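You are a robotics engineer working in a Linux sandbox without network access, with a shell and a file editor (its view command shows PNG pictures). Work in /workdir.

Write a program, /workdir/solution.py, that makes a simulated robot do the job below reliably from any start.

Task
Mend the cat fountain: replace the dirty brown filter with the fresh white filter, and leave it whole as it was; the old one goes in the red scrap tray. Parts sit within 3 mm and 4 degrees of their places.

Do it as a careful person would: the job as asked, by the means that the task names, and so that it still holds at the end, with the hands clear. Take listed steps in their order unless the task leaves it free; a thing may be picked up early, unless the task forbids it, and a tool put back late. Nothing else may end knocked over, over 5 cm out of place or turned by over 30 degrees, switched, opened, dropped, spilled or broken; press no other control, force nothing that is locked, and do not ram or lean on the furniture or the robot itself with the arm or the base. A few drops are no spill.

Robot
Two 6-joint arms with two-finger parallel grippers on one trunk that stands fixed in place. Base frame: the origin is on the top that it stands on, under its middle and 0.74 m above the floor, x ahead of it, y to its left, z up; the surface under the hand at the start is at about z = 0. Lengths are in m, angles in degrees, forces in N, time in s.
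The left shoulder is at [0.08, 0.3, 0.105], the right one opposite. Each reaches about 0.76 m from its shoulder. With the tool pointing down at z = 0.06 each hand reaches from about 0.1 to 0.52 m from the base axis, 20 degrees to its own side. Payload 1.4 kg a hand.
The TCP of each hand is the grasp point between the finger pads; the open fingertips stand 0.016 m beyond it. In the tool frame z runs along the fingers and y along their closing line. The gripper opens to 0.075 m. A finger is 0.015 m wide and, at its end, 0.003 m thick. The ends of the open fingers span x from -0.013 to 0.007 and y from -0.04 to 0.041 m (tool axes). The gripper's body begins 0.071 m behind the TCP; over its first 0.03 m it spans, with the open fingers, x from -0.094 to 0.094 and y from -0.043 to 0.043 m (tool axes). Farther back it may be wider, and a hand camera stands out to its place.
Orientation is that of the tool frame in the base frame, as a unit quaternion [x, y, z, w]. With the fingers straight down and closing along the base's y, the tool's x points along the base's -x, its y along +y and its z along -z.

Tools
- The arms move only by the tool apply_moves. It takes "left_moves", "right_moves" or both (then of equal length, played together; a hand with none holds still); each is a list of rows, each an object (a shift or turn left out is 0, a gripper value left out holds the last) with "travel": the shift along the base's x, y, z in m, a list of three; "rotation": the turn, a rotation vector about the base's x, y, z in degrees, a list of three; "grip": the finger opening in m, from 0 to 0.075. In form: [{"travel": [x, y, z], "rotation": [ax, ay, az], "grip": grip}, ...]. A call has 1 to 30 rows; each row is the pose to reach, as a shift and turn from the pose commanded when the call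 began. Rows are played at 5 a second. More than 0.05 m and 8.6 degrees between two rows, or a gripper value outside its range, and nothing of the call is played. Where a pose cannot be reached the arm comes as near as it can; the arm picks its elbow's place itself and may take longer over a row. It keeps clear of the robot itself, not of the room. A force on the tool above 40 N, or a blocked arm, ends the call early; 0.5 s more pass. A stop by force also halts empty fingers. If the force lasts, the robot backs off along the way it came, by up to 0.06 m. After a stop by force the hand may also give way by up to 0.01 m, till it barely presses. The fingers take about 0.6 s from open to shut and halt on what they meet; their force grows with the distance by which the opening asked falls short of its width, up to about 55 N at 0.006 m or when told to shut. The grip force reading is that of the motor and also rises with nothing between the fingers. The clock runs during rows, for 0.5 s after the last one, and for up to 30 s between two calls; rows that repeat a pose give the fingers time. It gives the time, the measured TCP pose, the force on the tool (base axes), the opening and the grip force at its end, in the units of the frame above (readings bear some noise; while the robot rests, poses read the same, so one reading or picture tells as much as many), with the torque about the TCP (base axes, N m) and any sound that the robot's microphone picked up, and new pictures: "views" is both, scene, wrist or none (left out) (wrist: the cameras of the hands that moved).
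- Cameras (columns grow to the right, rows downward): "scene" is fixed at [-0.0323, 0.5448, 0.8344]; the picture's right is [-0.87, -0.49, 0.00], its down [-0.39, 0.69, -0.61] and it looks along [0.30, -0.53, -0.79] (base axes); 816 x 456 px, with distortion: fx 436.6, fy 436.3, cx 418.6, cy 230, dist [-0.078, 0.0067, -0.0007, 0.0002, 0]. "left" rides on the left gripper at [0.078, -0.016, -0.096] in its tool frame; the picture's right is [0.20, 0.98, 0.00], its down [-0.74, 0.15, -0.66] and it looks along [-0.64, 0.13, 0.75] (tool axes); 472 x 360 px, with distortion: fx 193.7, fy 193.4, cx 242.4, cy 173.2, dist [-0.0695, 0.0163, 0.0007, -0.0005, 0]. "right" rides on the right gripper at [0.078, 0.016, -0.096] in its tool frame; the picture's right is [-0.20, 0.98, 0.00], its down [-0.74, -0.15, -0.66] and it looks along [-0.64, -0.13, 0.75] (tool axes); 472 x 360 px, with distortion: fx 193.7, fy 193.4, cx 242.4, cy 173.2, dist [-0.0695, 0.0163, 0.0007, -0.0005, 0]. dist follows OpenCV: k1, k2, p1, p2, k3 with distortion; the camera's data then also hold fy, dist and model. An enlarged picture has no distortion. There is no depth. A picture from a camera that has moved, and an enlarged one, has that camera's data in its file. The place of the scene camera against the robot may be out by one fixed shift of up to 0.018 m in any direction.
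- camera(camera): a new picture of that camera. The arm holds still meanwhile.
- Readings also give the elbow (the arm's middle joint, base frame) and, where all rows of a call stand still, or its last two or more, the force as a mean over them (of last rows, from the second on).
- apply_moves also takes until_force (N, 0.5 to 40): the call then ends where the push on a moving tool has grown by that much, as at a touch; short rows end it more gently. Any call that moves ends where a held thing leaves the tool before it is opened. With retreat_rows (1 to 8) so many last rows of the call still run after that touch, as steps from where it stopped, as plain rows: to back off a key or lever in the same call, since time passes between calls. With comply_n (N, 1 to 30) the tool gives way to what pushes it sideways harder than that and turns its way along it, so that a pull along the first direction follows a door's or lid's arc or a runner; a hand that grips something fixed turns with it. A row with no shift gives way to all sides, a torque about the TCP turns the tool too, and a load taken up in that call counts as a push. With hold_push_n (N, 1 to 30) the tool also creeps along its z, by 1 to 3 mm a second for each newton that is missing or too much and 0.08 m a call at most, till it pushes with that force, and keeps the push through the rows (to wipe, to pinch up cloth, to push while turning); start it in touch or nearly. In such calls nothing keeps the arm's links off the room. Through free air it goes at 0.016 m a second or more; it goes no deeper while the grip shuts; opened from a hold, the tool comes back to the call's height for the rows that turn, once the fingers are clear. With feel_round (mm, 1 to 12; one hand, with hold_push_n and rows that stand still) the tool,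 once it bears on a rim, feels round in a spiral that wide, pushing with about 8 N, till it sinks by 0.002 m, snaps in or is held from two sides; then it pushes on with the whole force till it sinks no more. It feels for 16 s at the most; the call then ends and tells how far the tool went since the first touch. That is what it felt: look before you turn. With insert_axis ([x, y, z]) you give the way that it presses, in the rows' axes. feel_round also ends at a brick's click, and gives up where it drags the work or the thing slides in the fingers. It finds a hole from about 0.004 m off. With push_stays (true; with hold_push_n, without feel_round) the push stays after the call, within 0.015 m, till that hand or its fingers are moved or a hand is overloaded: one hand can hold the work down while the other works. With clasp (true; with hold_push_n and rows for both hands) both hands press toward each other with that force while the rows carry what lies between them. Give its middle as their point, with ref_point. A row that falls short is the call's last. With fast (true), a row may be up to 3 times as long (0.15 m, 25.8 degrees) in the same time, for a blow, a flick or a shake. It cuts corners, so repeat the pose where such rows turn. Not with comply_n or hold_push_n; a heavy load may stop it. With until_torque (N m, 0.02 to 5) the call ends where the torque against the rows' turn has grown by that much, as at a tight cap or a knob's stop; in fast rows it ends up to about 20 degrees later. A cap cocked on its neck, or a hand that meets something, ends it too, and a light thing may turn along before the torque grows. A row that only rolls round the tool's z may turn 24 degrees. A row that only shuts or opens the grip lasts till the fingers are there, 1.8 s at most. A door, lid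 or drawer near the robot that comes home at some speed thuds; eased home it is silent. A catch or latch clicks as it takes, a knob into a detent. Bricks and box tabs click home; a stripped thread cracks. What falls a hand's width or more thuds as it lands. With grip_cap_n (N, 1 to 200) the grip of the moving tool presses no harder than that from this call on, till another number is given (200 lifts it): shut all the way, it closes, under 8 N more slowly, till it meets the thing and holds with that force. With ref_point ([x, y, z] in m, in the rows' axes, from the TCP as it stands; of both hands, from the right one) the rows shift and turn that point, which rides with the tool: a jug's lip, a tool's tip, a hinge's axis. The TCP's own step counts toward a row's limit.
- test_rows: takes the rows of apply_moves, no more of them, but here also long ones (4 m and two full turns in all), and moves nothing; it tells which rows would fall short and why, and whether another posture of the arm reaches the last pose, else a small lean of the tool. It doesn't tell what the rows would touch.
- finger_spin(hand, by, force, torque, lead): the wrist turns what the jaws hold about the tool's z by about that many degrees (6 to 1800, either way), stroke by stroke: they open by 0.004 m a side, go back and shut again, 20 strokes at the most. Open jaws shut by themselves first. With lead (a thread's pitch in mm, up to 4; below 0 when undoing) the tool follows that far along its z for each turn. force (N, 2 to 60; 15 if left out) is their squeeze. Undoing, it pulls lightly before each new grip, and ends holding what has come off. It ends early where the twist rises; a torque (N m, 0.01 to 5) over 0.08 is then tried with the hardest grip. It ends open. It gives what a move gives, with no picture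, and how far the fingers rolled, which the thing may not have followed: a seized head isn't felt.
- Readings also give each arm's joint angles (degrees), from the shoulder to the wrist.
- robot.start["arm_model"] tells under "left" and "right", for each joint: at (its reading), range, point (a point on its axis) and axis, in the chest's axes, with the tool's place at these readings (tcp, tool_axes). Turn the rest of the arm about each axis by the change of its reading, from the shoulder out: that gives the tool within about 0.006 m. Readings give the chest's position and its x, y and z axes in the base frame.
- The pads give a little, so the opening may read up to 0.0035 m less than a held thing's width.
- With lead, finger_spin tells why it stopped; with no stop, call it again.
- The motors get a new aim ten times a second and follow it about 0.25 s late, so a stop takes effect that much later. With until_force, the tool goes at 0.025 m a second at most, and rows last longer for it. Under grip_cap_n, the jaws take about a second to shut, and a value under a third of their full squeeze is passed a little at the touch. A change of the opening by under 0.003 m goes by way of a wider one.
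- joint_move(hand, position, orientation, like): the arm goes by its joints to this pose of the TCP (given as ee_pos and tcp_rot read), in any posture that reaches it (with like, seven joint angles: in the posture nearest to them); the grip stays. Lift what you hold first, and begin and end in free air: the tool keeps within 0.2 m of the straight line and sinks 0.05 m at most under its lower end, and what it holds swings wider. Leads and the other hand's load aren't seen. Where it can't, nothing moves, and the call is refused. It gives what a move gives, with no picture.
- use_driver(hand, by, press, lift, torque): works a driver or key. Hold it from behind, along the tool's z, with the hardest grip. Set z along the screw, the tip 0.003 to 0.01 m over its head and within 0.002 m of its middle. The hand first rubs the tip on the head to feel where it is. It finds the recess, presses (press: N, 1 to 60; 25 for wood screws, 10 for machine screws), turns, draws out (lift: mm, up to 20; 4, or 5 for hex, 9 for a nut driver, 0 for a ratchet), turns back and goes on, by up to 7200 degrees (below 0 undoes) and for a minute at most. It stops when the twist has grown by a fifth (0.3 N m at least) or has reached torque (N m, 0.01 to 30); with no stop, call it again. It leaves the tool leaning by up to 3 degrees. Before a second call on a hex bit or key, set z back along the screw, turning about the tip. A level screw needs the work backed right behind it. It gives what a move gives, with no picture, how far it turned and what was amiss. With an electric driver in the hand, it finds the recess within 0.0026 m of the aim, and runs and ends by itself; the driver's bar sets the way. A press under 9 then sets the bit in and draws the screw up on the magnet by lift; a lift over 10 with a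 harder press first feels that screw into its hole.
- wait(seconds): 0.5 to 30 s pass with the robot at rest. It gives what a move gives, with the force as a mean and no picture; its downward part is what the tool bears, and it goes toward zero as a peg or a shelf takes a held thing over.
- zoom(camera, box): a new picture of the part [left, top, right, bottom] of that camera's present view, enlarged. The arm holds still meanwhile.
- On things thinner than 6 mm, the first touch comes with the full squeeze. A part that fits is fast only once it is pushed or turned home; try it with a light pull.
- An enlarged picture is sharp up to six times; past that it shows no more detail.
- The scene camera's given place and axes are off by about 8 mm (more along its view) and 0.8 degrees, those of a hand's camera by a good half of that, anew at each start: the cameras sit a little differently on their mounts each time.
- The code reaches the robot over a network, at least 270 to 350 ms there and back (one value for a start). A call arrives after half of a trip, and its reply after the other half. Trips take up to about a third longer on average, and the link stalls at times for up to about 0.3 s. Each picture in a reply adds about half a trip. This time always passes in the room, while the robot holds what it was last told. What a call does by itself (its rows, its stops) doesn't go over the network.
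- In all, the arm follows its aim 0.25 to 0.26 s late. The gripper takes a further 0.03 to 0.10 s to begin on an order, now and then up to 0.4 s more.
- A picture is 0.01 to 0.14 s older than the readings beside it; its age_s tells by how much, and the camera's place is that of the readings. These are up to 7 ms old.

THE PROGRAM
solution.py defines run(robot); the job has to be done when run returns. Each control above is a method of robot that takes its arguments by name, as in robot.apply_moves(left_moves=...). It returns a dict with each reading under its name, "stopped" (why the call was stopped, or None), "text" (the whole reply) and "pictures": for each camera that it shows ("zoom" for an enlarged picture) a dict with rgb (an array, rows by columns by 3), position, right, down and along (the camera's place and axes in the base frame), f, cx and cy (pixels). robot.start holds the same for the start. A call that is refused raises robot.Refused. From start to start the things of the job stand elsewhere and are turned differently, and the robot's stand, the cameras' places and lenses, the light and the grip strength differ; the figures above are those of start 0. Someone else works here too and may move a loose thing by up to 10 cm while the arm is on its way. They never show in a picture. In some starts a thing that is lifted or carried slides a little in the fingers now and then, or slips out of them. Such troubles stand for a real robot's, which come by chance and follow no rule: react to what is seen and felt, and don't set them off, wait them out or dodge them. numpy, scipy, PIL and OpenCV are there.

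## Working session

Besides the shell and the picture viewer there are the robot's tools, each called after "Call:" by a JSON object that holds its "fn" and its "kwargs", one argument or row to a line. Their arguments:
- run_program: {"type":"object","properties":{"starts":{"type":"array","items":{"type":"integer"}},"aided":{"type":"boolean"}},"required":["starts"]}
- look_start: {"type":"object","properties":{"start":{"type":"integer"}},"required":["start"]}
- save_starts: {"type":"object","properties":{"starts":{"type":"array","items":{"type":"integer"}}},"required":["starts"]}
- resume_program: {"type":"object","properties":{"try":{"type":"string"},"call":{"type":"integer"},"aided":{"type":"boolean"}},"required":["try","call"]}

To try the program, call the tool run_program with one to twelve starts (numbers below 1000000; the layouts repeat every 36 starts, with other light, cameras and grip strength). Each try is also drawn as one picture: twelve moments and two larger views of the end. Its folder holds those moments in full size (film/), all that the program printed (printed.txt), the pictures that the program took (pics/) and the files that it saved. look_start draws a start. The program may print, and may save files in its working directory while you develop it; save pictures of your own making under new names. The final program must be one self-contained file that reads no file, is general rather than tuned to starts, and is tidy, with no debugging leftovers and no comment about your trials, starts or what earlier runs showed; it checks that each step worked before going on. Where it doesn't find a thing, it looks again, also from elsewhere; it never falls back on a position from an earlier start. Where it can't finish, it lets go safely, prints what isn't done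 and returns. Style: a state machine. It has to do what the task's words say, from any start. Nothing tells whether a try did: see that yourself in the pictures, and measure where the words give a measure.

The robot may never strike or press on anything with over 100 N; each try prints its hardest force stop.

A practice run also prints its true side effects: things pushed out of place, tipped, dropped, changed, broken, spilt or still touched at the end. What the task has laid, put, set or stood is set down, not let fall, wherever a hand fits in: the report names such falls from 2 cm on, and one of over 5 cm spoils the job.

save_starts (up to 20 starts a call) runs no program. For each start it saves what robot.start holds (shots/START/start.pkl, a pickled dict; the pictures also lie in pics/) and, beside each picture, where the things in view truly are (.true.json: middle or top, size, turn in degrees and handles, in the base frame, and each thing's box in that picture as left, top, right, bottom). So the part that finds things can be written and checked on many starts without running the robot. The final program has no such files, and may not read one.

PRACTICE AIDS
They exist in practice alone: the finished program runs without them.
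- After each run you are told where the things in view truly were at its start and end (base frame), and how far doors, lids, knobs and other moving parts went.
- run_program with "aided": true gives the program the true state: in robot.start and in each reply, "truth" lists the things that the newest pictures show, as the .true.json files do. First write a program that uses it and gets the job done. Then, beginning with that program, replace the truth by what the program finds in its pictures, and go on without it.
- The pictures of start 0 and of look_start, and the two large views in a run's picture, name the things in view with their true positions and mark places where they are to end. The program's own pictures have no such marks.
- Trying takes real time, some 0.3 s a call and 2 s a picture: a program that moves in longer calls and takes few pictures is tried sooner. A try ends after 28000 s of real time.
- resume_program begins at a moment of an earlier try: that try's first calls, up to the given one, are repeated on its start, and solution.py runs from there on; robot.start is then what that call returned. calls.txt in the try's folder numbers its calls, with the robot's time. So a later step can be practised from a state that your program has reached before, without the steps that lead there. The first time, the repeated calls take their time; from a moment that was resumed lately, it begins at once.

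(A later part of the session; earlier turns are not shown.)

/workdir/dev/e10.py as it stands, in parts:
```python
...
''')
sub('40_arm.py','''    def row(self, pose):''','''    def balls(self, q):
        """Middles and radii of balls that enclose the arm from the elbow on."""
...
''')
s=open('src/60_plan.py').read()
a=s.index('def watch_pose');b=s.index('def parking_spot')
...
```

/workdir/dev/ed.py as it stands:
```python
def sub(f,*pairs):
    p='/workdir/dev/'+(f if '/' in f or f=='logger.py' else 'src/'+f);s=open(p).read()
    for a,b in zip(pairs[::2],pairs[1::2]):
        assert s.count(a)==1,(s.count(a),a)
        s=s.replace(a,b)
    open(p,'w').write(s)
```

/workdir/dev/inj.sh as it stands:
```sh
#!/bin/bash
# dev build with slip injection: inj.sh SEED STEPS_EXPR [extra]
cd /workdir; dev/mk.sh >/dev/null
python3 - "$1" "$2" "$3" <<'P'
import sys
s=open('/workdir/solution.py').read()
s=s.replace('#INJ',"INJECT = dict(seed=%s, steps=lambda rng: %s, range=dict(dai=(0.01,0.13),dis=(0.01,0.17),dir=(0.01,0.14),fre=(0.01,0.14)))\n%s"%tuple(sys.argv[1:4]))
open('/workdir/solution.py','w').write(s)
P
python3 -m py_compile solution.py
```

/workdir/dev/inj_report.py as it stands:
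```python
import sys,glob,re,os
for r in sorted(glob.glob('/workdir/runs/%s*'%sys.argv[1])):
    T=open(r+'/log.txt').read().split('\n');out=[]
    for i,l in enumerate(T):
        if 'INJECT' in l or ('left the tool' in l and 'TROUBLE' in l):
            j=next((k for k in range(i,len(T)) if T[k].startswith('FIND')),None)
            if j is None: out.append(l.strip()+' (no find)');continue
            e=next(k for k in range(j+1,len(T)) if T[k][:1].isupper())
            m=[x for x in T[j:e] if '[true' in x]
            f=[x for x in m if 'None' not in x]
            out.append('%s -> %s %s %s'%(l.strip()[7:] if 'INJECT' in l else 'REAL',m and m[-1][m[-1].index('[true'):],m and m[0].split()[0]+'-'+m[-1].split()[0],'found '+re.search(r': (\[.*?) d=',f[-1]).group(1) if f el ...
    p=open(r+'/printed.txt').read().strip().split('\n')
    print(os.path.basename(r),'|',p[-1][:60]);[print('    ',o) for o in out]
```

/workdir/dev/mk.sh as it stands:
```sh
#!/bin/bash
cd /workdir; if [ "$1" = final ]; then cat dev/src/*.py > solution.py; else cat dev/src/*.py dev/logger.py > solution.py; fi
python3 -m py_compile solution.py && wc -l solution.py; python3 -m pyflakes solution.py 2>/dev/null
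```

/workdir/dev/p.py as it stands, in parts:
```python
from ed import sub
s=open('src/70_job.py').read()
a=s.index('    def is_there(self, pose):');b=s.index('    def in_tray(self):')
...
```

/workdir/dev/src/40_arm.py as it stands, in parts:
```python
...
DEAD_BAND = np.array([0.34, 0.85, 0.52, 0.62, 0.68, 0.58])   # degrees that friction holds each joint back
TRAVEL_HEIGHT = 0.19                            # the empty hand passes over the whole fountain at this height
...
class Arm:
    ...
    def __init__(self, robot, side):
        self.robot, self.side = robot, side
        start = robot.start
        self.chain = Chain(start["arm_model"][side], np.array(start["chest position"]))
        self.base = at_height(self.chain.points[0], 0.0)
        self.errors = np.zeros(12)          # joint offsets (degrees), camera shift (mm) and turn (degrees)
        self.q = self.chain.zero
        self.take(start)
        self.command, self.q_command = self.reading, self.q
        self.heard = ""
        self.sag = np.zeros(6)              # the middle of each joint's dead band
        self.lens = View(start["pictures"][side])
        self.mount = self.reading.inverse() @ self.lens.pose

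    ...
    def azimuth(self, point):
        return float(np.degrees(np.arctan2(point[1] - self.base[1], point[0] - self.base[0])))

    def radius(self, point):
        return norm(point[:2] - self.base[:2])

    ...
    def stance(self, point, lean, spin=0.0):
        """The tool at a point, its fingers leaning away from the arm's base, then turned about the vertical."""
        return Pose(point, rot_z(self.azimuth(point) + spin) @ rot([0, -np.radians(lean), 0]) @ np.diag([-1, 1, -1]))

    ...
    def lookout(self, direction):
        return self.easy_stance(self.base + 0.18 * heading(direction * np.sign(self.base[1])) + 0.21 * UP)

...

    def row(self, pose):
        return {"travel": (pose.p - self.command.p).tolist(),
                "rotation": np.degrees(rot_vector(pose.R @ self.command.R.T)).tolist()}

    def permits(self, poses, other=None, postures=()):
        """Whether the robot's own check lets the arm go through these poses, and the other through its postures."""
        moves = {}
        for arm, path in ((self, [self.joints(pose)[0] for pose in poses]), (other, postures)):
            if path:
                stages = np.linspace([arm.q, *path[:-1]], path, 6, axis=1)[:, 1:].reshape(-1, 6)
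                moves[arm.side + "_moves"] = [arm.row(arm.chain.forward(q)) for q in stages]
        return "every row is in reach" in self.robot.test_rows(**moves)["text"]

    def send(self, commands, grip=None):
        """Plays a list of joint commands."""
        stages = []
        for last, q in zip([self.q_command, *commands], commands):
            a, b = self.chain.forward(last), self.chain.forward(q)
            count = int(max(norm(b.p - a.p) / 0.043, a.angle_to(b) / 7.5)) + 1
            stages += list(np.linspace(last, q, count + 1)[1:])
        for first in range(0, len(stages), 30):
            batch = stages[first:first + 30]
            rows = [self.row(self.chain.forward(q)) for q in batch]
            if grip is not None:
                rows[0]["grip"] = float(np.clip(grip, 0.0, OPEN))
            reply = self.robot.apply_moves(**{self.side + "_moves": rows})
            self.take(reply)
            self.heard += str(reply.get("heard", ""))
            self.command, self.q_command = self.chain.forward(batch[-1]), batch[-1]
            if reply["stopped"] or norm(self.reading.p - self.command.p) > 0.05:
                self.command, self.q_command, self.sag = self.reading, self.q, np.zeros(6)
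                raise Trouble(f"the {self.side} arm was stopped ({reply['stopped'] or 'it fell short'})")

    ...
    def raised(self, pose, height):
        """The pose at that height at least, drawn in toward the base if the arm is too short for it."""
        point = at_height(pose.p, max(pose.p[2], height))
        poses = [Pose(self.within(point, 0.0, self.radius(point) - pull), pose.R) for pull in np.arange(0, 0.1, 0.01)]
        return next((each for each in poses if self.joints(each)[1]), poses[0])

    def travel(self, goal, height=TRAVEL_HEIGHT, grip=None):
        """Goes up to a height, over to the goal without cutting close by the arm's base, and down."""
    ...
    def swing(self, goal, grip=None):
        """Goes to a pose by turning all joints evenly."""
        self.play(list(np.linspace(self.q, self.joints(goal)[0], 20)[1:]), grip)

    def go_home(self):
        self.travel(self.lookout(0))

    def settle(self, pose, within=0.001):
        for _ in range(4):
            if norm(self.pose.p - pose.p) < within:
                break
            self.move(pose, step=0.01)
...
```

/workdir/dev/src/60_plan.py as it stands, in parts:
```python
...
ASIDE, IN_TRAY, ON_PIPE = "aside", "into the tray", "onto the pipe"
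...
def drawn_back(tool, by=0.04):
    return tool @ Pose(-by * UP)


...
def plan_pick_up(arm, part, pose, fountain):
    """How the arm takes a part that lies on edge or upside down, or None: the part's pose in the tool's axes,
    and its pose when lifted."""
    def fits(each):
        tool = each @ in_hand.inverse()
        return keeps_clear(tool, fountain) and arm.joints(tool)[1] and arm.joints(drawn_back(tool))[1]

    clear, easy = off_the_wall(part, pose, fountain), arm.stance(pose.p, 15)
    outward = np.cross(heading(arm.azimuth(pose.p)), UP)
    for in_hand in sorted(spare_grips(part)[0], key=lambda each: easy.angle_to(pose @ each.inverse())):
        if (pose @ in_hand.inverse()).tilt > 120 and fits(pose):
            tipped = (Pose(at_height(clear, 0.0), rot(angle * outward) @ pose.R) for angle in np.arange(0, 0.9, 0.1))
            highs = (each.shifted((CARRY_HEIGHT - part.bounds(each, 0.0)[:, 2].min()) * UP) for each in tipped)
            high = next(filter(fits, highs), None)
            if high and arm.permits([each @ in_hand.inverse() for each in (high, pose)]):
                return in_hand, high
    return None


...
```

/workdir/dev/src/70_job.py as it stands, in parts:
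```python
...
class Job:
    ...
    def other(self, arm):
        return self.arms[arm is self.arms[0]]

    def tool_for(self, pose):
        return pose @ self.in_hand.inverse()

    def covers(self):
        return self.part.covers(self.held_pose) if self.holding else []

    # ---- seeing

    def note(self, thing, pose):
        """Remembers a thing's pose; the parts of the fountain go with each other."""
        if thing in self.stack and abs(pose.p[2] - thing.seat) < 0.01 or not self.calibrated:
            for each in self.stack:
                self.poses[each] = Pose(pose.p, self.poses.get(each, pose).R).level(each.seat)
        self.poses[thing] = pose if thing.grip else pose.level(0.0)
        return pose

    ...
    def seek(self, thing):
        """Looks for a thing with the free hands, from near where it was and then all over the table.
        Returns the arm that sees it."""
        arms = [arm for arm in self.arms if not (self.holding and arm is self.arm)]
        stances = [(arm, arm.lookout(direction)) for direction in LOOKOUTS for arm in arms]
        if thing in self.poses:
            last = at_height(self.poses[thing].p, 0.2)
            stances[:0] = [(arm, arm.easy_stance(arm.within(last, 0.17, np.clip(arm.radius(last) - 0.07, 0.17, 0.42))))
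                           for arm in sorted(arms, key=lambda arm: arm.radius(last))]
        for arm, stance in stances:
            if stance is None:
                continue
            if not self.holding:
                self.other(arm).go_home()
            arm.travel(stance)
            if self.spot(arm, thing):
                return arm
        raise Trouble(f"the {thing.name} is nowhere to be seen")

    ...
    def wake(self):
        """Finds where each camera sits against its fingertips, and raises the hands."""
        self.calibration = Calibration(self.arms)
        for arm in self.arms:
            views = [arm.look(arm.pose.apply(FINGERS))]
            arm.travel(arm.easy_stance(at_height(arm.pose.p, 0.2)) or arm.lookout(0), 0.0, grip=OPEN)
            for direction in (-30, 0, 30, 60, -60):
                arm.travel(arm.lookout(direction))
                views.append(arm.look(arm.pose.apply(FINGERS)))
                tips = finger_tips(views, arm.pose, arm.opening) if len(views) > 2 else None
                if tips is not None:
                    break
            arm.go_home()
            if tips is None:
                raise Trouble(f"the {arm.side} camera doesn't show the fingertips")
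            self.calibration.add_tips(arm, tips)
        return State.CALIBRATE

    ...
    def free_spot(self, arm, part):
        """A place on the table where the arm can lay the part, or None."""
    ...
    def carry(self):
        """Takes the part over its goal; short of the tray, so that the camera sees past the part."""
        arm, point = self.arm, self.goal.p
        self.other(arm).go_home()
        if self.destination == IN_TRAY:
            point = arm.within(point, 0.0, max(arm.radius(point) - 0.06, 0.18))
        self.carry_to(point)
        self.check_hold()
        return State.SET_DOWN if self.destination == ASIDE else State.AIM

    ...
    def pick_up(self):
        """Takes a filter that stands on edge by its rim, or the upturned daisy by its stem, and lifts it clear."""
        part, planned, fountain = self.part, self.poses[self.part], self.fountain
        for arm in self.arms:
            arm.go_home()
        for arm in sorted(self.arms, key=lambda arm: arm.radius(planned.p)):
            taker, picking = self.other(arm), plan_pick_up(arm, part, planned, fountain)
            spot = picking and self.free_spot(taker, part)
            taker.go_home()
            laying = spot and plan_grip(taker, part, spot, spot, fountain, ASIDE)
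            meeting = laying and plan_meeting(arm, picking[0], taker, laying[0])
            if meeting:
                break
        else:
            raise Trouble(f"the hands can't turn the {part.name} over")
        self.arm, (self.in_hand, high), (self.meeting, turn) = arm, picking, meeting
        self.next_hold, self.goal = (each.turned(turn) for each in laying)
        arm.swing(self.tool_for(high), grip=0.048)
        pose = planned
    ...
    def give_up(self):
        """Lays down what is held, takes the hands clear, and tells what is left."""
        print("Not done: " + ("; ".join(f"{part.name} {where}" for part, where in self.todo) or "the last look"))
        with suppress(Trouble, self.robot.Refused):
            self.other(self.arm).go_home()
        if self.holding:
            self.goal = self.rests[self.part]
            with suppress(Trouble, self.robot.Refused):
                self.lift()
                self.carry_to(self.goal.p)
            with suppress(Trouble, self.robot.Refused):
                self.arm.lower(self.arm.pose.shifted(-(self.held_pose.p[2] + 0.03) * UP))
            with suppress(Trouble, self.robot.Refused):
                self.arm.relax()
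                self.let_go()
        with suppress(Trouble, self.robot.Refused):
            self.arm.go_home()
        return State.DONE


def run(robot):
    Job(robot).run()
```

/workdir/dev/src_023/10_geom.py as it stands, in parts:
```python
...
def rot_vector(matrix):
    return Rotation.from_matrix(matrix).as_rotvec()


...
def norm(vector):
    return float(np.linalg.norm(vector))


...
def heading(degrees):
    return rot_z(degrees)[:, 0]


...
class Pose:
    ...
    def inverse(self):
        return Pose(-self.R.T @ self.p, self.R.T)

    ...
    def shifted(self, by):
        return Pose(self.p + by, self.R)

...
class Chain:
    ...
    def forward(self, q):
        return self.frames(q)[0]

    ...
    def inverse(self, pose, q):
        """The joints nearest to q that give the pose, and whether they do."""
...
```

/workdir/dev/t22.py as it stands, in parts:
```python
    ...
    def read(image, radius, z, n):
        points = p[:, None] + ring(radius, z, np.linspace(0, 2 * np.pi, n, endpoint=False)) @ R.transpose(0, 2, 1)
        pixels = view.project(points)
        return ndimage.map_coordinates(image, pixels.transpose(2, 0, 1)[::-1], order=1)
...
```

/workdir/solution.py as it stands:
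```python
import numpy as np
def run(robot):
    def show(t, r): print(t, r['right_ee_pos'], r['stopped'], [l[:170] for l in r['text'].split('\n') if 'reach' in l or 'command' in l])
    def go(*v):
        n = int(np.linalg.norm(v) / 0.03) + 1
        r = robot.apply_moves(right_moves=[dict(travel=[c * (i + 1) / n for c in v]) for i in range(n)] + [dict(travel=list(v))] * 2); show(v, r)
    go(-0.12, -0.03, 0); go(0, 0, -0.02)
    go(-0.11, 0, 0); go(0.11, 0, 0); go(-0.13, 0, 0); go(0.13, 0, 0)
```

```bash
cd /workdir/dev; grep -n "go_home" src/*.py | cut -c1-120; python3 - <<'E'
from ed import sub
sub('40_arm.py','''        self.command, self.q_command = self.reading, self.q
''','''        self.q_command = self.q
''','''    def row(self, pose):
        return {"travel": (pose.p - self.command.p).tolist(),
                "rotation": np.degrees(rot_vector(pose.R @ self.command.R.T)).tolist()}
''','''    def row(self, q):
        last, pose = self.chain.forward(self.q_command), self.chain.forward(q)
        return {"travel": (pose.p - last.p).tolist(), "rotation": np.degrees(rot_vector(pose.R @ last.R.T)).tolist()}
''','[arm.row(arm.chain.forward(q)) for q in stages]','[arm.row(q) for q in stages]',
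'[self.row(self.chain.forward(q)) for q in batch]','[self.row(q) for q in batch]',
'''            self.command, self.q_command = self.chain.forward(batch[-1]), batch[-1]
            if reply["stopped"] or norm(self.reading.p - self.command.p) > 0.05:
                self.command, self.q_command, self.sag = self.reading, self.q, np.zeros(6)
                raise''','''            self.q_command = batch[-1]
            if reply["stopped"]:
                self.q_command, self.sag = self.q, np.zeros(6)
            elif "out of reach" in reply["text"]:       # the command then stays where the arm has got to
                self.q_command = self.q + np.clip(batch[-1] - self.q, self.sag - DEAD_BAND, self.sag + DEAD_BAND)
            if reply["stopped"] or norm(self.reading.p - self.chain.forward(batch[-1]).p) > 0.05:
                raise''',
'''    def go_home(self):
        self.travel(self.lookout(0))
''','''    def go_home(self):
        self.travel(self.lookout(0))

    def make_room(self, point):
        """Goes home, or farther out if the other hand is to work at a point near there."""
        self.travel(self.lookout(70 if norm((self.lookout(0).p - point)[:2]) < 0.2 else 0))
''')
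sub('60_plan.py','''            if high and arm.permits([each @ in_hand.inverse() for each in (high, pose)]):
''','''            low, inward = pose @ in_hand.inverse(), -0.02 * heading(arm.azimuth(pose.p))
            if high and arm.permits([high @ in_hand.inverse(), low, low.shifted(inward), drawn_back(low).shifted(inward)]):
''')
sub('70_job.py','''            if not self.holding:
                self.other(arm).go_home()
''','''            if not self.holding:
                arm.travel(arm.raised(arm.pose, TRAVEL_HEIGHT))
                self.other(arm).make_room(stance.p)
''' if 0 else '''            if not self.holding:
                self.other(arm).make_room(stance.p)
''','''                continue
            self.other(arm).go_home()
            if self.destination == ASIDE:''','''                continue
            self.other(arm).make_room(pose.p)
            if self.destination == ASIDE:''','''        arm, point = self.arm, self.goal.p
        self.other(arm).go_home()
''','''        arm, point = self.arm, self.goal.p
        self.other(arm).make_room(arm.pose.p)
''','''        for arm in self.arms:
            arm.go_home()
        for arm in sorted(self.arms, key=lambda arm: arm.radius(planned.p)):
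            taker, picking = self.other(arm), plan_pick_up(arm, part, planned, fountain)
            spot = picking and self.free_spot(taker, part)
            taker.go_home()
''','''        self.arm.go_home()
        for arm in sorted(self.arms, key=lambda arm: arm.radius(planned.p)):
            taker = self.other(arm)
            arm.go_home()
            taker.make_room(planned.p)
            picking = arm.radius(planned.p) < 0.53 and plan_pick_up(arm, part, planned, fountain)
            spot = picking and self.free_spot(taker, part)
            taker.make_room(planned.p)
''','''        taker.go_home()
        giver.swing(self.tool_for(self.meeting))
''','''        taker.make_room(giver.pose.p)
        giver.swing(self.tool_for(self.meeting))
        taker.go_home()
''')
E
```

```text
src/40_arm.py:178:    def go_home(self):
src/70_job.py:150:                self.other(arm).go_home()
src/70_job.py:195:            arm.go_home()
src/70_job.py:205:            self.other(arm).go_home()
src/70_job.py:222:            arm.go_home()
src/70_job.py:244:            self.other(arm).go_home()
src/70_job.py:325:        self.other(arm).go_home()
src/70_job.py:340:            self.other(arm).go_home()
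src/70_job.py:455:        self.other(arm).go_home()
src/70_job.py:505:            arm.go_home()
src/70_job.py:509:            taker.go_home()
src/70_job.py:537:        taker.go_home()
src/70_job.py:571:            arm.go_home()
src/70_job.py:579:            self.other(self.arm).go_home()
src/70_job.py:591:            self.arm.go_home()
```

```bash
cd /workdir/dev; python3 - <<'E'
from ed import sub
sub('40_arm.py','''
    def make_room(self, point):
        """Goes home, or farther out if the other hand is to work at a point near there."""
        self.travel(self.lookout(70 if norm((self.lookout(0).p - point)[:2]) < 0.2 else 0))
''','')
p='src/70_job.py';s=open(p).read()
for a,b in (('self.other(arm).make_room(stance.p)','self.make_room(arm, stance.p)'),('self.other(arm).make_room(pose.p)','self.make_room(arm, pose.p)'),('self.other(arm).make_room(arm.pose.p)','self.make_room(arm)'),('self.other(arm).go_home()','self.make_room(arm)'),('self.other(self.arm).go_home()','self.make_room(self.arm)'),('taker.make_room(planned.p)','self.make_room(arm, planned.p)'),('taker.make_room(giver.pose.p)','self.make_room(giver)')):
    assert a in s,a; s=s.replace(a,b)
open(p,'w').write(s)
sub('70_job.py','''    # ---- seeing
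''','''    def make_room(self, arm, *points):
        """Takes the other arm home, or farther out if this one's hand is near there, or is to go to a point that is."""
        other = self.other(arm)
        near = any(norm((other.lookout(0).p - point)[:2]) < 0.2 for point in (arm.pose.p, *points))
        other.travel(other.lookout(70 if near else 0))

    # ---- seeing
''','''            taker = self.other(arm)
            arm.go_home()
''','''            taker = self.other(arm)
            self.make_room(taker)
''','''        self.arm.go_home()
        for arm in sorted''','''        for arm in sorted''')
E
./inj.sh 7 "[int(rng.choice([6,1]))]" "INJECT['stop']=1; MOST_TROUBLES=4; INJECT['range'].update(dai=(0.13,0.2))"; ./inj.sh 7 "[6]" "INJECT['stop']=1; MOST_TROUBLES=4; INJECT['range'].update(dai=(0.135,0.2))"
```

```text
(no output)
```

Call:
{"fn": "run_program", "kwargs": {
  "starts": [0,1,2,4,6,8,11,12,14,15,31,32],
  "aided": true
}}

```text
start 0: the program ran to its end; ended at 241 s after 146 calls; force stops 0; side effects: none; picture: runs/029_start0/film.png
truly, at the start (base frame, m): fountain basin middle [0.285, -0.052, 0.063], turned -140.0 degrees; fresh white filter middle [0.374, -0.279, 0.013], turned -178.0 degrees; blue fountain dish middle [0.285, -0.052, 0.095], turned -140.0 degrees; daisy spout middle [0.285, -0.052, 0.13], turned -140.0 degrees; scrap tray top [0.267, 0.284, 0.004], turned -68.0 degrees; red scrap tray middle [0.267, 0.284, 0.013], turned -68.0 degrees; leaflet middle [0.622, 0.014, 0.133], turned -88.0 degrees; can of pet food middle [0.65, 0.58, 0.055], turned -82.0 degrees
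truly, at the end (base frame, m): fountain basin middle [0.285, -0.052, 0.063], turned -140.0 degrees; fresh white filter middle [0.374, -0.279, 0.013], turned -178.0 degrees; blue fountain dish middle [0.285, -0.052, 0.095], turned -140.0 degrees; daisy spout middle [0.123, -0.596, 0.018], turned 52.0 degrees; scrap tray top [0.267, 0.284, 0.004], turned -68.0 degrees; red scrap tray middle [0.267, 0.284, 0.013], turned -68.0 degrees
CARRY: the daisy slipped out of the fingers

start 1: the program ran to its end; ended at 259 s after 144 calls; force stops 0; side effects: none; picture: runs/029_start1/film.png
truly, at the start (base frame, m): fountain basin middle [0.306, -0.006, 0.063], turned -64.0 degrees; fresh white filter middle [0.26, -0.307, 0.013], turned 177.0 degrees; blue fountain dish middle [0.306, -0.006, 0.095], turned -64.0 degrees; daisy spout middle [0.306, -0.006, 0.13], turned -64.0 degrees; scrap tray top [0.326, 0.287, 0.004], turned -93.0 degrees; red scrap tray middle [0.326, 0.287, 0.013], turned -93.0 degrees; leaflet middle [0.634, 0.024, 0.133], turned -90.0 degrees; can of pet food middle [0.65, 0.58, 0.055], turned -82.0 degrees
truly, at the end (base frame, m): fountain basin middle [0.306, -0.006, 0.063], turned -64.0 degrees; fresh white filter middle [0.26, -0.307, 0.013], turned 177.0 degrees; blue fountain dish middle [0.306, -0.006, 0.095], turned -64.0 degrees; daisy spout middle [0.089, 0.656, 0.018], turned 103.0 degrees; scrap tray top [0.326, 0.287, 0.004], turned -93.0 degrees; red scrap tray middle [0.326, 0.287, 0.013], turned -93.0 degrees
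CARRY: the daisy slipped out of the fingers

start 2: the program ran to its end; ended at 275 s after 151 calls; force stops 0; side effects: none; picture: runs/029_start2/film.png
truly, at the start (base frame, m): fountain basin middle [0.235, 0.0, 0.063], turned -84.0 degrees; fresh white filter middle [0.397, -0.202, 0.013], turned -127.0 degrees; blue fountain dish middle [0.235, 0.0, 0.095], turned -84.0 degrees; daisy spout middle [0.235, 0.0, 0.13], turned -84.0 degrees; scrap tray top [0.262, 0.26, 0.004], turned -56.0 degrees; red scrap tray middle [0.262, 0.26, 0.013], turned -56.0 degrees; leaflet middle [0.609, 0.079, 0.133], turned -90.0 degrees; can of pet food middle [0.65, 0.58, 0.055], turned -82.0 degrees
truly, at the end (base frame, m): fountain basin middle [0.235, 0.0, 0.063], turned -84.0 degrees; fresh white filter middle [0.397, -0.202, 0.013], turned -127.0 degrees; blue fountain dish middle [0.235, 0.0, 0.095], turned -84.0 degrees; daisy spout middle [0.063, -0.597, 0.018], turned -108.0 degrees; scrap tray top [0.263, 0.261, 0.004], turned -56.0 degrees; red scrap tray middle [0.263, 0.261, 0.013], turned -56.0 degrees; leaflet middle [0.609, 0.079, 0.133], turned -90.0 degrees
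CARRY: the daisy slipped out of the fingers

start 4: the program ran to its end; ended at 246 s after 142 calls; force stops 0; side effects: none; picture: runs/029_start4/film.png
truly, at the start (base frame, m): fountain basin middle [0.229, -0.016, 0.063], turned -136.0 degrees; fresh white filter middle [0.261, -0.299, 0.013], turned 50.0 degrees; blue fountain dish middle [0.229, -0.016, 0.095], turned -136.0 degrees; daisy spout middle [0.229, -0.016, 0.13], turned -136.0 degrees; scrap tray top [0.261, 0.296, 0.004], turned -115.0 degrees; red scrap tray middle [0.261, 0.296, 0.013], turned -115.0 degrees; leaflet middle [0.523, -0.132, 0.133], turned -86.0 degrees; can of pet food middle [0.65, 0.58, 0.055], turned -82.0 degrees
truly, at the end (base frame, m): fountain basin middle [0.229, -0.016, 0.063], turned -136.0 degrees; fresh white filter middle [0.261, -0.299, 0.013], turned 50.0 degrees; blue fountain dish middle [0.229, -0.016, 0.095], turned -136.0 degrees; daisy spout middle [0.086, -0.631, 0.018], turned 81.0 degrees; scrap tray top [0.261, 0.296, 0.004], turned -115.0 degrees; red scrap tray middle [0.261, 0.296, 0.013], turned -115.0 degrees
CARRY: the daisy slipped out of the fingers

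start 6: the program ran to its end; ended at 242 s after 140 calls; force stops 0; side effects: none; picture: runs/029_start6/film.png
truly, at the start (base frame, m): fountain basin middle [0.238, -0.059, 0.063], turned -70.0 degrees; fresh white filter middle [0.28, -0.316, 0.013], turned 145.0 degrees; blue fountain dish middle [0.238, -0.059, 0.095], turned -70.0 degrees; daisy spout middle [0.238, -0.059, 0.13], turned -70.0 degrees; scrap tray top [0.272, 0.274, 0.004], turned -115.0 degrees; red scrap tray middle [0.272, 0.274, 0.013], turned -115.0 degrees; leaflet middle [0.552, 0.117, 0.133], turned -80.0 degrees; can of pet food middle [0.65, 0.58, 0.055], turned -82.0 degrees
truly, at the end (base frame, m): fountain basin middle [0.238, -0.059, 0.063], turned -70.0 degrees; fresh white filter middle [0.28, -0.316, 0.013], turned 145.0 degrees; blue fountain dish middle [0.238, -0.058, 0.095], turned -70.0 degrees; daisy spout middle [0.307, -0.459, 0.018], turned -147.0 degrees; scrap tray top [0.272, 0.274, 0.004], turned -115.0 degrees; red scrap tray middle [0.272, 0.274, 0.013], turned -115.0 degrees; leaflet middle [0.552, 0.117, 0.133], turned -80.0 degrees
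CARRY: the daisy slipped out of the fingers

start 8: the program ran to its end; ended at 296 s after 164 calls; force stops 0; side effects: none; picture: runs/029_start8/film.png
truly, at the start (base frame, m): fountain basin middle [0.219, -0.166, 0.063], turned -100.0 degrees; fresh white filter middle [0.245, -0.423, 0.013], turned 38.0 degrees; blue fountain dish middle [0.219, -0.166, 0.095], turned -100.0 degrees; daisy spout middle [0.219, -0.166, 0.13], turned -100.0 degrees; scrap tray top [0.18, 0.071, 0.004], turned -105.0 degrees; leaflet middle [0.582, -0.255, 0.133], turned -96.0 degrees; can of pet food middle [0.65, 0.38, 0.055], turned -82.0 degrees; red scrap tray middle [0.18, 0.071, 0.013], turned -105.0 degrees
truly, at the end (base frame, m): fountain basin middle [0.219, -0.166, 0.063], turned -100.0 degrees; fresh white filter middle [0.245, -0.423, 0.013], turned 38.0 degrees; blue fountain dish middle [0.219, -0.166, 0.095], turned -100.0 degrees; daisy spout middle [0.373, 0.029, 0.018], turned 63.0 degrees; scrap tray top [0.18, 0.071, 0.004], turned -105.0 degrees; red scrap tray middle [0.18, 0.071, 0.013], turned -105.0 degrees; leaflet middle [0.582, -0.255, 0.133], turned -96.0 degrees; can of pet food middle [0.65, 0.38, 0.055], turned -82.0 degrees
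CARRY: the daisy slipped out of the fingers

start 11: the program ran to its end; ended at 278 s after 154 calls; force stops 0; side effects: none; picture: runs/029_start11/film.png
truly, at the start (base frame, m): fountain basin middle [0.267, -0.004, 0.063], turned -71.0 degrees; fresh white filter middle [0.37, -0.262, 0.013], turned 113.0 degrees; blue fountain dish middle [0.267, -0.004, 0.095], turned -71.0 degrees; daisy spout middle [0.267, -0.004, 0.13], turned -71.0 degrees; scrap tray top [0.34, 0.283, 0.004], turned -90.0 degrees; red scrap tray middle [0.34, 0.283, 0.013], turned -90.0 degrees; leaflet middle [0.607, -0.102, 0.133], turned -84.0 degrees; can of pet food middle [0.65, 0.58, 0.055], turned -82.0 degrees
truly, at the end (base frame, m): fountain basin middle [0.267, -0.004, 0.063], turned -71.0 degrees; fresh white filter middle [0.37, -0.262, 0.013], turned 113.0 degrees; blue fountain dish middle [0.267, -0.004, 0.095], turned -71.0 degrees; daisy spout middle [0.054, 0.583, 0.018], turned 1.0 degrees; scrap tray top [0.34, 0.283, 0.004], turned -90.0 degrees; red scrap tray middle [0.34, 0.283, 0.013], turned -90.0 degrees; leaflet middle [0.607, -0.102, 0.133], turned -84.0 degrees
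CARRY: the daisy slipped out of the fingers

start 12: the program ran to its end; ended at 248 s after 144 calls; force stops 0; side effects: none; picture: runs/029_start12/film.png
truly, at the start (base frame, m): fountain basin middle [0.2, 0.092, 0.063], turned -119.0 degrees; fresh white filter middle [0.168, -0.152, 0.013], turned 149.0 degrees; blue fountain dish middle [0.2, 0.092, 0.095], turned -119.0 degrees; daisy spout middle [0.2, 0.092, 0.13], turned -119.0 degrees; scrap tray top [0.251, 0.393, 0.004], turned -112.0 degrees; red scrap tray middle [0.251, 0.393, 0.013], turned -112.0 degrees; leaflet middle [0.535, 0.126, 0.133], turned -93.0 degrees
truly, at the end (base frame, m): fountain basin middle [0.2, 0.092, 0.063], turned -119.0 degrees; fresh white filter middle [0.168, -0.152, 0.013], turned 149.0 degrees; blue fountain dish middle [0.2, 0.092, 0.095], turned -119.0 degrees; daisy spout middle [0.335, 0.57, 0.018], turned -13.0 degrees; scrap tray top [0.251, 0.393, 0.004], turned -112.0 degrees; red scrap tray middle [0.251, 0.393, 0.013], turned -112.0 degrees; can of pet food middle [0.65, 0.68, 0.055], turned -82.0 degrees
CARRY: the daisy slipped out of the fingers

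start 14: the program ran to its end; ended at 170 s after 95 calls; force stops 0; side effects: none; picture: runs/029_start14/film.png
truly, at the start (base frame, m): fountain basin middle [0.236, 0.003, 0.063], turned -88.0 degrees; fresh white filter middle [0.295, -0.227, 0.013], turned -171.0 degrees; blue fountain dish middle [0.236, 0.003, 0.095], turned -88.0 degrees; daisy spout middle [0.236, 0.003, 0.13], turned -88.0 degrees; scrap tray top [0.4, 0.265, 0.004], turned -115.0 degrees; red scrap tray middle [0.4, 0.265, 0.013], turned -115.0 degrees; leaflet middle [0.523, -0.131, 0.133], turned -83.0 degrees; can of pet food middle [0.65, 0.58, 0.055], turned -82.0 degrees
truly, at the end (base frame, m): fountain basin middle [0.236, 0.003, 0.063], turned -88.0 degrees; fresh white filter middle [0.295, -0.227, 0.013], turned -171.0 degrees; blue fountain dish middle [0.236, 0.003, 0.095], turned -88.0 degrees; daisy spout middle [0.183, -0.277, 0.018], turned -119.0 degrees; scrap tray top [0.4, 0.265, 0.004], turned -115.0 degrees; leaflet middle [0.523, -0.131, 0.133], turned -83.0 degrees
CARRY: the daisy slipped out of the fingers

start 15: the program ran to its end; ended at 252 s after 147 calls; force stops 0; side effects: none; picture: runs/029_start15/film.png
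truly, at the start (base frame, m): fountain basin middle [0.269, -0.038, 0.063], turned -103.0 degrees; fresh white filter middle [0.274, -0.277, 0.013], turned -130.0 degrees; blue fountain dish middle [0.269, -0.038, 0.095], turned -103.0 degrees; daisy spout middle [0.269, -0.038, 0.13], turned -103.0 degrees; red scrap tray middle [0.295, 0.225, 0.013], turned -85.0 degrees; leaflet middle [0.568, -0.066, 0.133], turned -88.0 degrees; can of pet food middle [0.6, 0.53, 0.055], turned -82.0 degrees
truly, at the end (base frame, m): fountain basin middle [0.269, -0.038, 0.063], turned -103.0 degrees; fresh white filter middle [0.274, -0.277, 0.013], turned -130.0 degrees; blue fountain dish middle [0.269, -0.038, 0.095], turned -103.0 degrees; daisy spout middle [0.081, -0.593, 0.018], turned 69.0 degrees; scrap tray top [0.295, 0.225, 0.004], turned -85.0 degrees; red scrap tray middle [0.295, 0.225, 0.013], turned -85.0 degrees
CARRY: the daisy slipped out of the fingers

start 31: the program ran to its end; ended at 186 s after 102 calls; force stops 0; side effects: none; picture: runs/029_start31/film.png
truly, at the start (base frame, m): fountain basin middle [0.374, 0.211, 0.063], turned -120.0 degrees; fresh white filter middle [0.208, 0.078, 0.013], turned -139.0 degrees; blue fountain dish middle [0.374, 0.211, 0.095], turned -120.0 degrees; daisy spout middle [0.374, 0.211, 0.13], turned -120.0 degrees; scrap tray top [0.518, 0.462, 0.004], turned -158.0 degrees; red scrap tray middle [0.518, 0.462, 0.013], turned -158.0 degrees; leaflet middle [0.677, 0.094, 0.133], turned -148.0 degrees
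truly, at the end (base frame, m): fountain basin middle [0.374, 0.211, 0.063], turned -120.0 degrees; fresh white filter middle [0.207, 0.077, 0.013], turned -140.0 degrees; blue fountain dish middle [0.374, 0.211, 0.095], turned -120.0 degrees; daisy spout middle [0.304, 0.101, 0.019], turned -96.0 degrees; red scrap tray middle [0.518, 0.462, 0.013], turned -158.0 degrees
CARRY: the daisy slipped out of the fingers
PICK_UP: the hands can't turn the daisy over
PICK_UP: the hands can't turn the daisy over
PICK_UP: the hands can't turn the daisy over
PICK_UP: the hands can't turn the daisy over
Not done: daisy aside; dish aside; dirty filter into the tray; fresh filter onto the pipe; dish onto the pipe; daisy onto the pipe

start 32: the program ran to its end; ended at 259 s after 158 calls; force stops 0; side effects: none; picture: runs/029_start32/film.png
truly, at the start (base frame, m): fountain basin middle [0.356, 0.193, 0.063], turned -84.0 degrees; fresh white filter middle [0.132, 0.12, 0.013], turned -115.0 degrees; blue fountain dish middle [0.356, 0.193, 0.095], turned -84.0 degrees; daisy spout middle [0.356, 0.193, 0.13], turned -84.0 degrees; scrap tray top [0.237, 0.442, 0.004], turned -100.0 degrees; red scrap tray middle [0.237, 0.442, 0.013], turned -100.0 degrees; leaflet middle [0.613, 0.109, 0.133], turned -90.0 degrees
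truly, at the end (base frame, m): fountain basin middle [0.356, 0.193, 0.063], turned -84.0 degrees; blue fountain dish middle [0.356, 0.193, 0.095], turned -84.0 degrees; daisy spout middle [0.256, 0.677, 0.018], turned 68.0 degrees; scrap tray top [0.236, 0.442, 0.004], turned -100.0 degrees; red scrap tray middle [0.236, 0.442, 0.013], turned -100.0 degrees; can of pet food middle [0.65, 0.78, 0.055], turned -82.0 degrees
CARRY: the daisy slipped out of the fingers
```

```bash
cd /workdir/dev; python3 inj_report.py 029 | grep daisy.d | cut -c1-130; grep -c HAND_OVER ../runs/029*/log.txt | tr '\n' ' '; sed -n '/^PICK_UP/,$p' ../runs/029_start31/log.txt | cut -c1-200 | head -8; grep -h "lower.*True\|!!" ../runs/029_start{6,0,32,12,4}/log.txt | cut -c1-150
```

```text
     daisy d=0.170 -> [true [250, -177] z 0 tilt 0 yaw -169.0] #33-#37 found [ 259.1 -181.7    3.3] tilt 0.6 yaw -124.5
     daisy d=0.176 -> [true [264, 118] z 0 tilt 0 yaw -38.0] #32-#36 found [257.8 127.5   3.9] tilt 0.9 yaw 99.2
     daisy d=0.155 -> [true [216, -266] z 0 tilt 180 yaw 79.0] #32-#36 found [ 216.4 -272.1   40.4] tilt 179.7 yaw 48.9
     daisy d=0.137 -> [true [241, 157] z 79 tilt 17 yaw -98.0] #33-#37 found [228.4 170.2  93.4] tilt 16.1 yaw 128.6
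     daisy d=0.153 -> [true [183, -277] z 0 tilt 0 yaw -119.0] #36-#40 found [ 176.6 -286.1    7. ] tilt 0.7 yaw -120.8
     daisy d=0.158 -> [true [234, -166] z 0 tilt 0 yaw -137.0] #36-#40 found [ 232.3 -171.     3.1] tilt 0.8 yaw -137.8
     daisy d=0.141 -> [true [187, 153] z 0 tilt 180 yaw -32.0] #33-#37 found [182.5 157.8  39.6] tilt 179.1 yaw -79.1
     daisy d=0.163 -> [true [304, 101] z -16 tilt 158 yaw -96.0] #36-#38 found [304.4 100.8  28.3] tilt 159.1 yaw -86.0
     daisy d=0.180 -> [true [330, 339] z -12 tilt 19 yaw -46.0] #36-#40 found [338.2 337.4   4.1] tilt 19.0 yaw 89.3
     daisy d=0.183 -> [true [221, -168] z 0 tilt 0 yaw 179.0] #36-#40 found [ 214.6 -175.7    2.9] tilt 0.6 yaw -137.4
     daisy d=0.177 -> [true [233, -202] z 0 tilt 0 yaw -115.0] #36-#40 found [ 237.3 -203.4    3.6] tilt 0.5 yaw -160.1
     daisy d=0.177 -> [true [251, -281] z -16 tilt 158 yaw 179.0] #40-#48 found [ 268.5 -288.4   34. ] tilt 159.2 yaw 72.6
../runs/029_start0/log.txt:0 ../runs/029_start1/log.txt:0 ../runs/029_start11/log.txt:1 ../runs/029_start12/log.txt:0 ../runs/029_start14/log.txt:0 ../runs/029_start15/log.txt:0 ../runs/029_start2/log.txt:1 ../runs/029_start31/log.txt:0 ../runs/029_start32/log.txt:0 ../runs/029_start4/log.txt:0 ../runs/029_start6/log.txt:0 ../runs/029_start8/log.txt:1 PICK_UP ('daisy', 'aside')  call 89 t=149
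   pick plan left None
   pick plan right None
  TROUBLE Trouble("the hands can't turn the daisy over")
FIND ('daisy', 'aside')  call 90 t=156
   grip 0.0475 -> 0.0471
   #39 l daisy: None guess [304.4 100.8  28.3]  [true [304, 101] z -16 tilt 158 yaw -96.0]
   #39 l daisy~: [301.1  92.6  35.8] tilt 158.2 yaw -85.8 d=[-3.3 -8.2  7.5]  [true [304, 101] z -16 tilt 158 yaw -96.0]
   !! apply_moves None | heard: pop | pop
   !! apply_moves None | heard: thud | thud
   lower r=0.29: True off [ 2.3 -2.8 39.3] lags [1.2, 1.0, 3.9, 9.5]
   !! apply_moves None | heard: pop | pop
   !! apply_moves None | heard: thud | thud
   lower r=0.28: True off [  1.7 -10.6  41. ] lags [-0.5, 1.1, 6.6, 12.3]
   !! apply_moves None | heard: pop | pop
   !! apply_moves None | heard: thud | thud
   lower r=0.42: True off [ 3.8  9.1 47. ] lags [1.5, 6.4, 11.8, 17.9]
   !! apply_moves None | heard: pop | pop
   lower r=0.36: True off [ 0.   0.4 38.9] lags [2.1, 1.7, 2.5, 6.3, 11.4]
   !! apply_moves None | heard: pop | pop
   !! apply_moves None | heard: thud | thud
   lower r=0.33: True off [ 1.1 -3.3 43.3] lags [2.1, 2.5, 7.5, 13.4]
```

```bash
cd /workdir/dev; cp -r src src_029; python3 inj_report.py 018 | cut -c1-110 | grep -v "^018" | grep filter; ./inj.sh 1 "[int(rng.choice([4,3]))]" "INJECT['stop']=1; MOST_TROUBLES=4; INJECT['range'].update(dir=(0.07,0.1),fre=(0.07,0.1))"
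```

```text
     fresh filter d=0.059 -> [true [181, -18] z -2 tilt 69 yaw 166.0] #68-#102 found [177.8  -1.5  55.5] tilt 
     dirty filter d=0.050 -> [true [333, 10] z 64 tilt 38 yaw -67.0] #57-#60 found [344.5   4.2 115.8] tilt 97
     dirty filter d=0.050 -> [true [245, 39] z 40 tilt 78 yaw -102.0] #57-#72 found [255.4  37.5 114.7] tilt 7
     dirty filter d=0.093 -> [true [247, 184] z -10 tilt 39 yaw -76.0] #58-#70 found [250.8 171.4  38.8] tilt 
     dirty filter d=0.049 -> [true [264, -41] z 56 tilt 0 yaw -85.0] #55-#56 found [265.  -39.   48.7] tilt 1.
```

```bash
cd /workdir/dev; ./inj.sh 1 "[int(rng.choice([4,4,3]))]" "INJECT['stop']=1; MOST_TROUBLES=4; INJECT['range'].update(dir=(0.048,0.08),fre=(0.055,0.095))"
```

```text
(no output)
```

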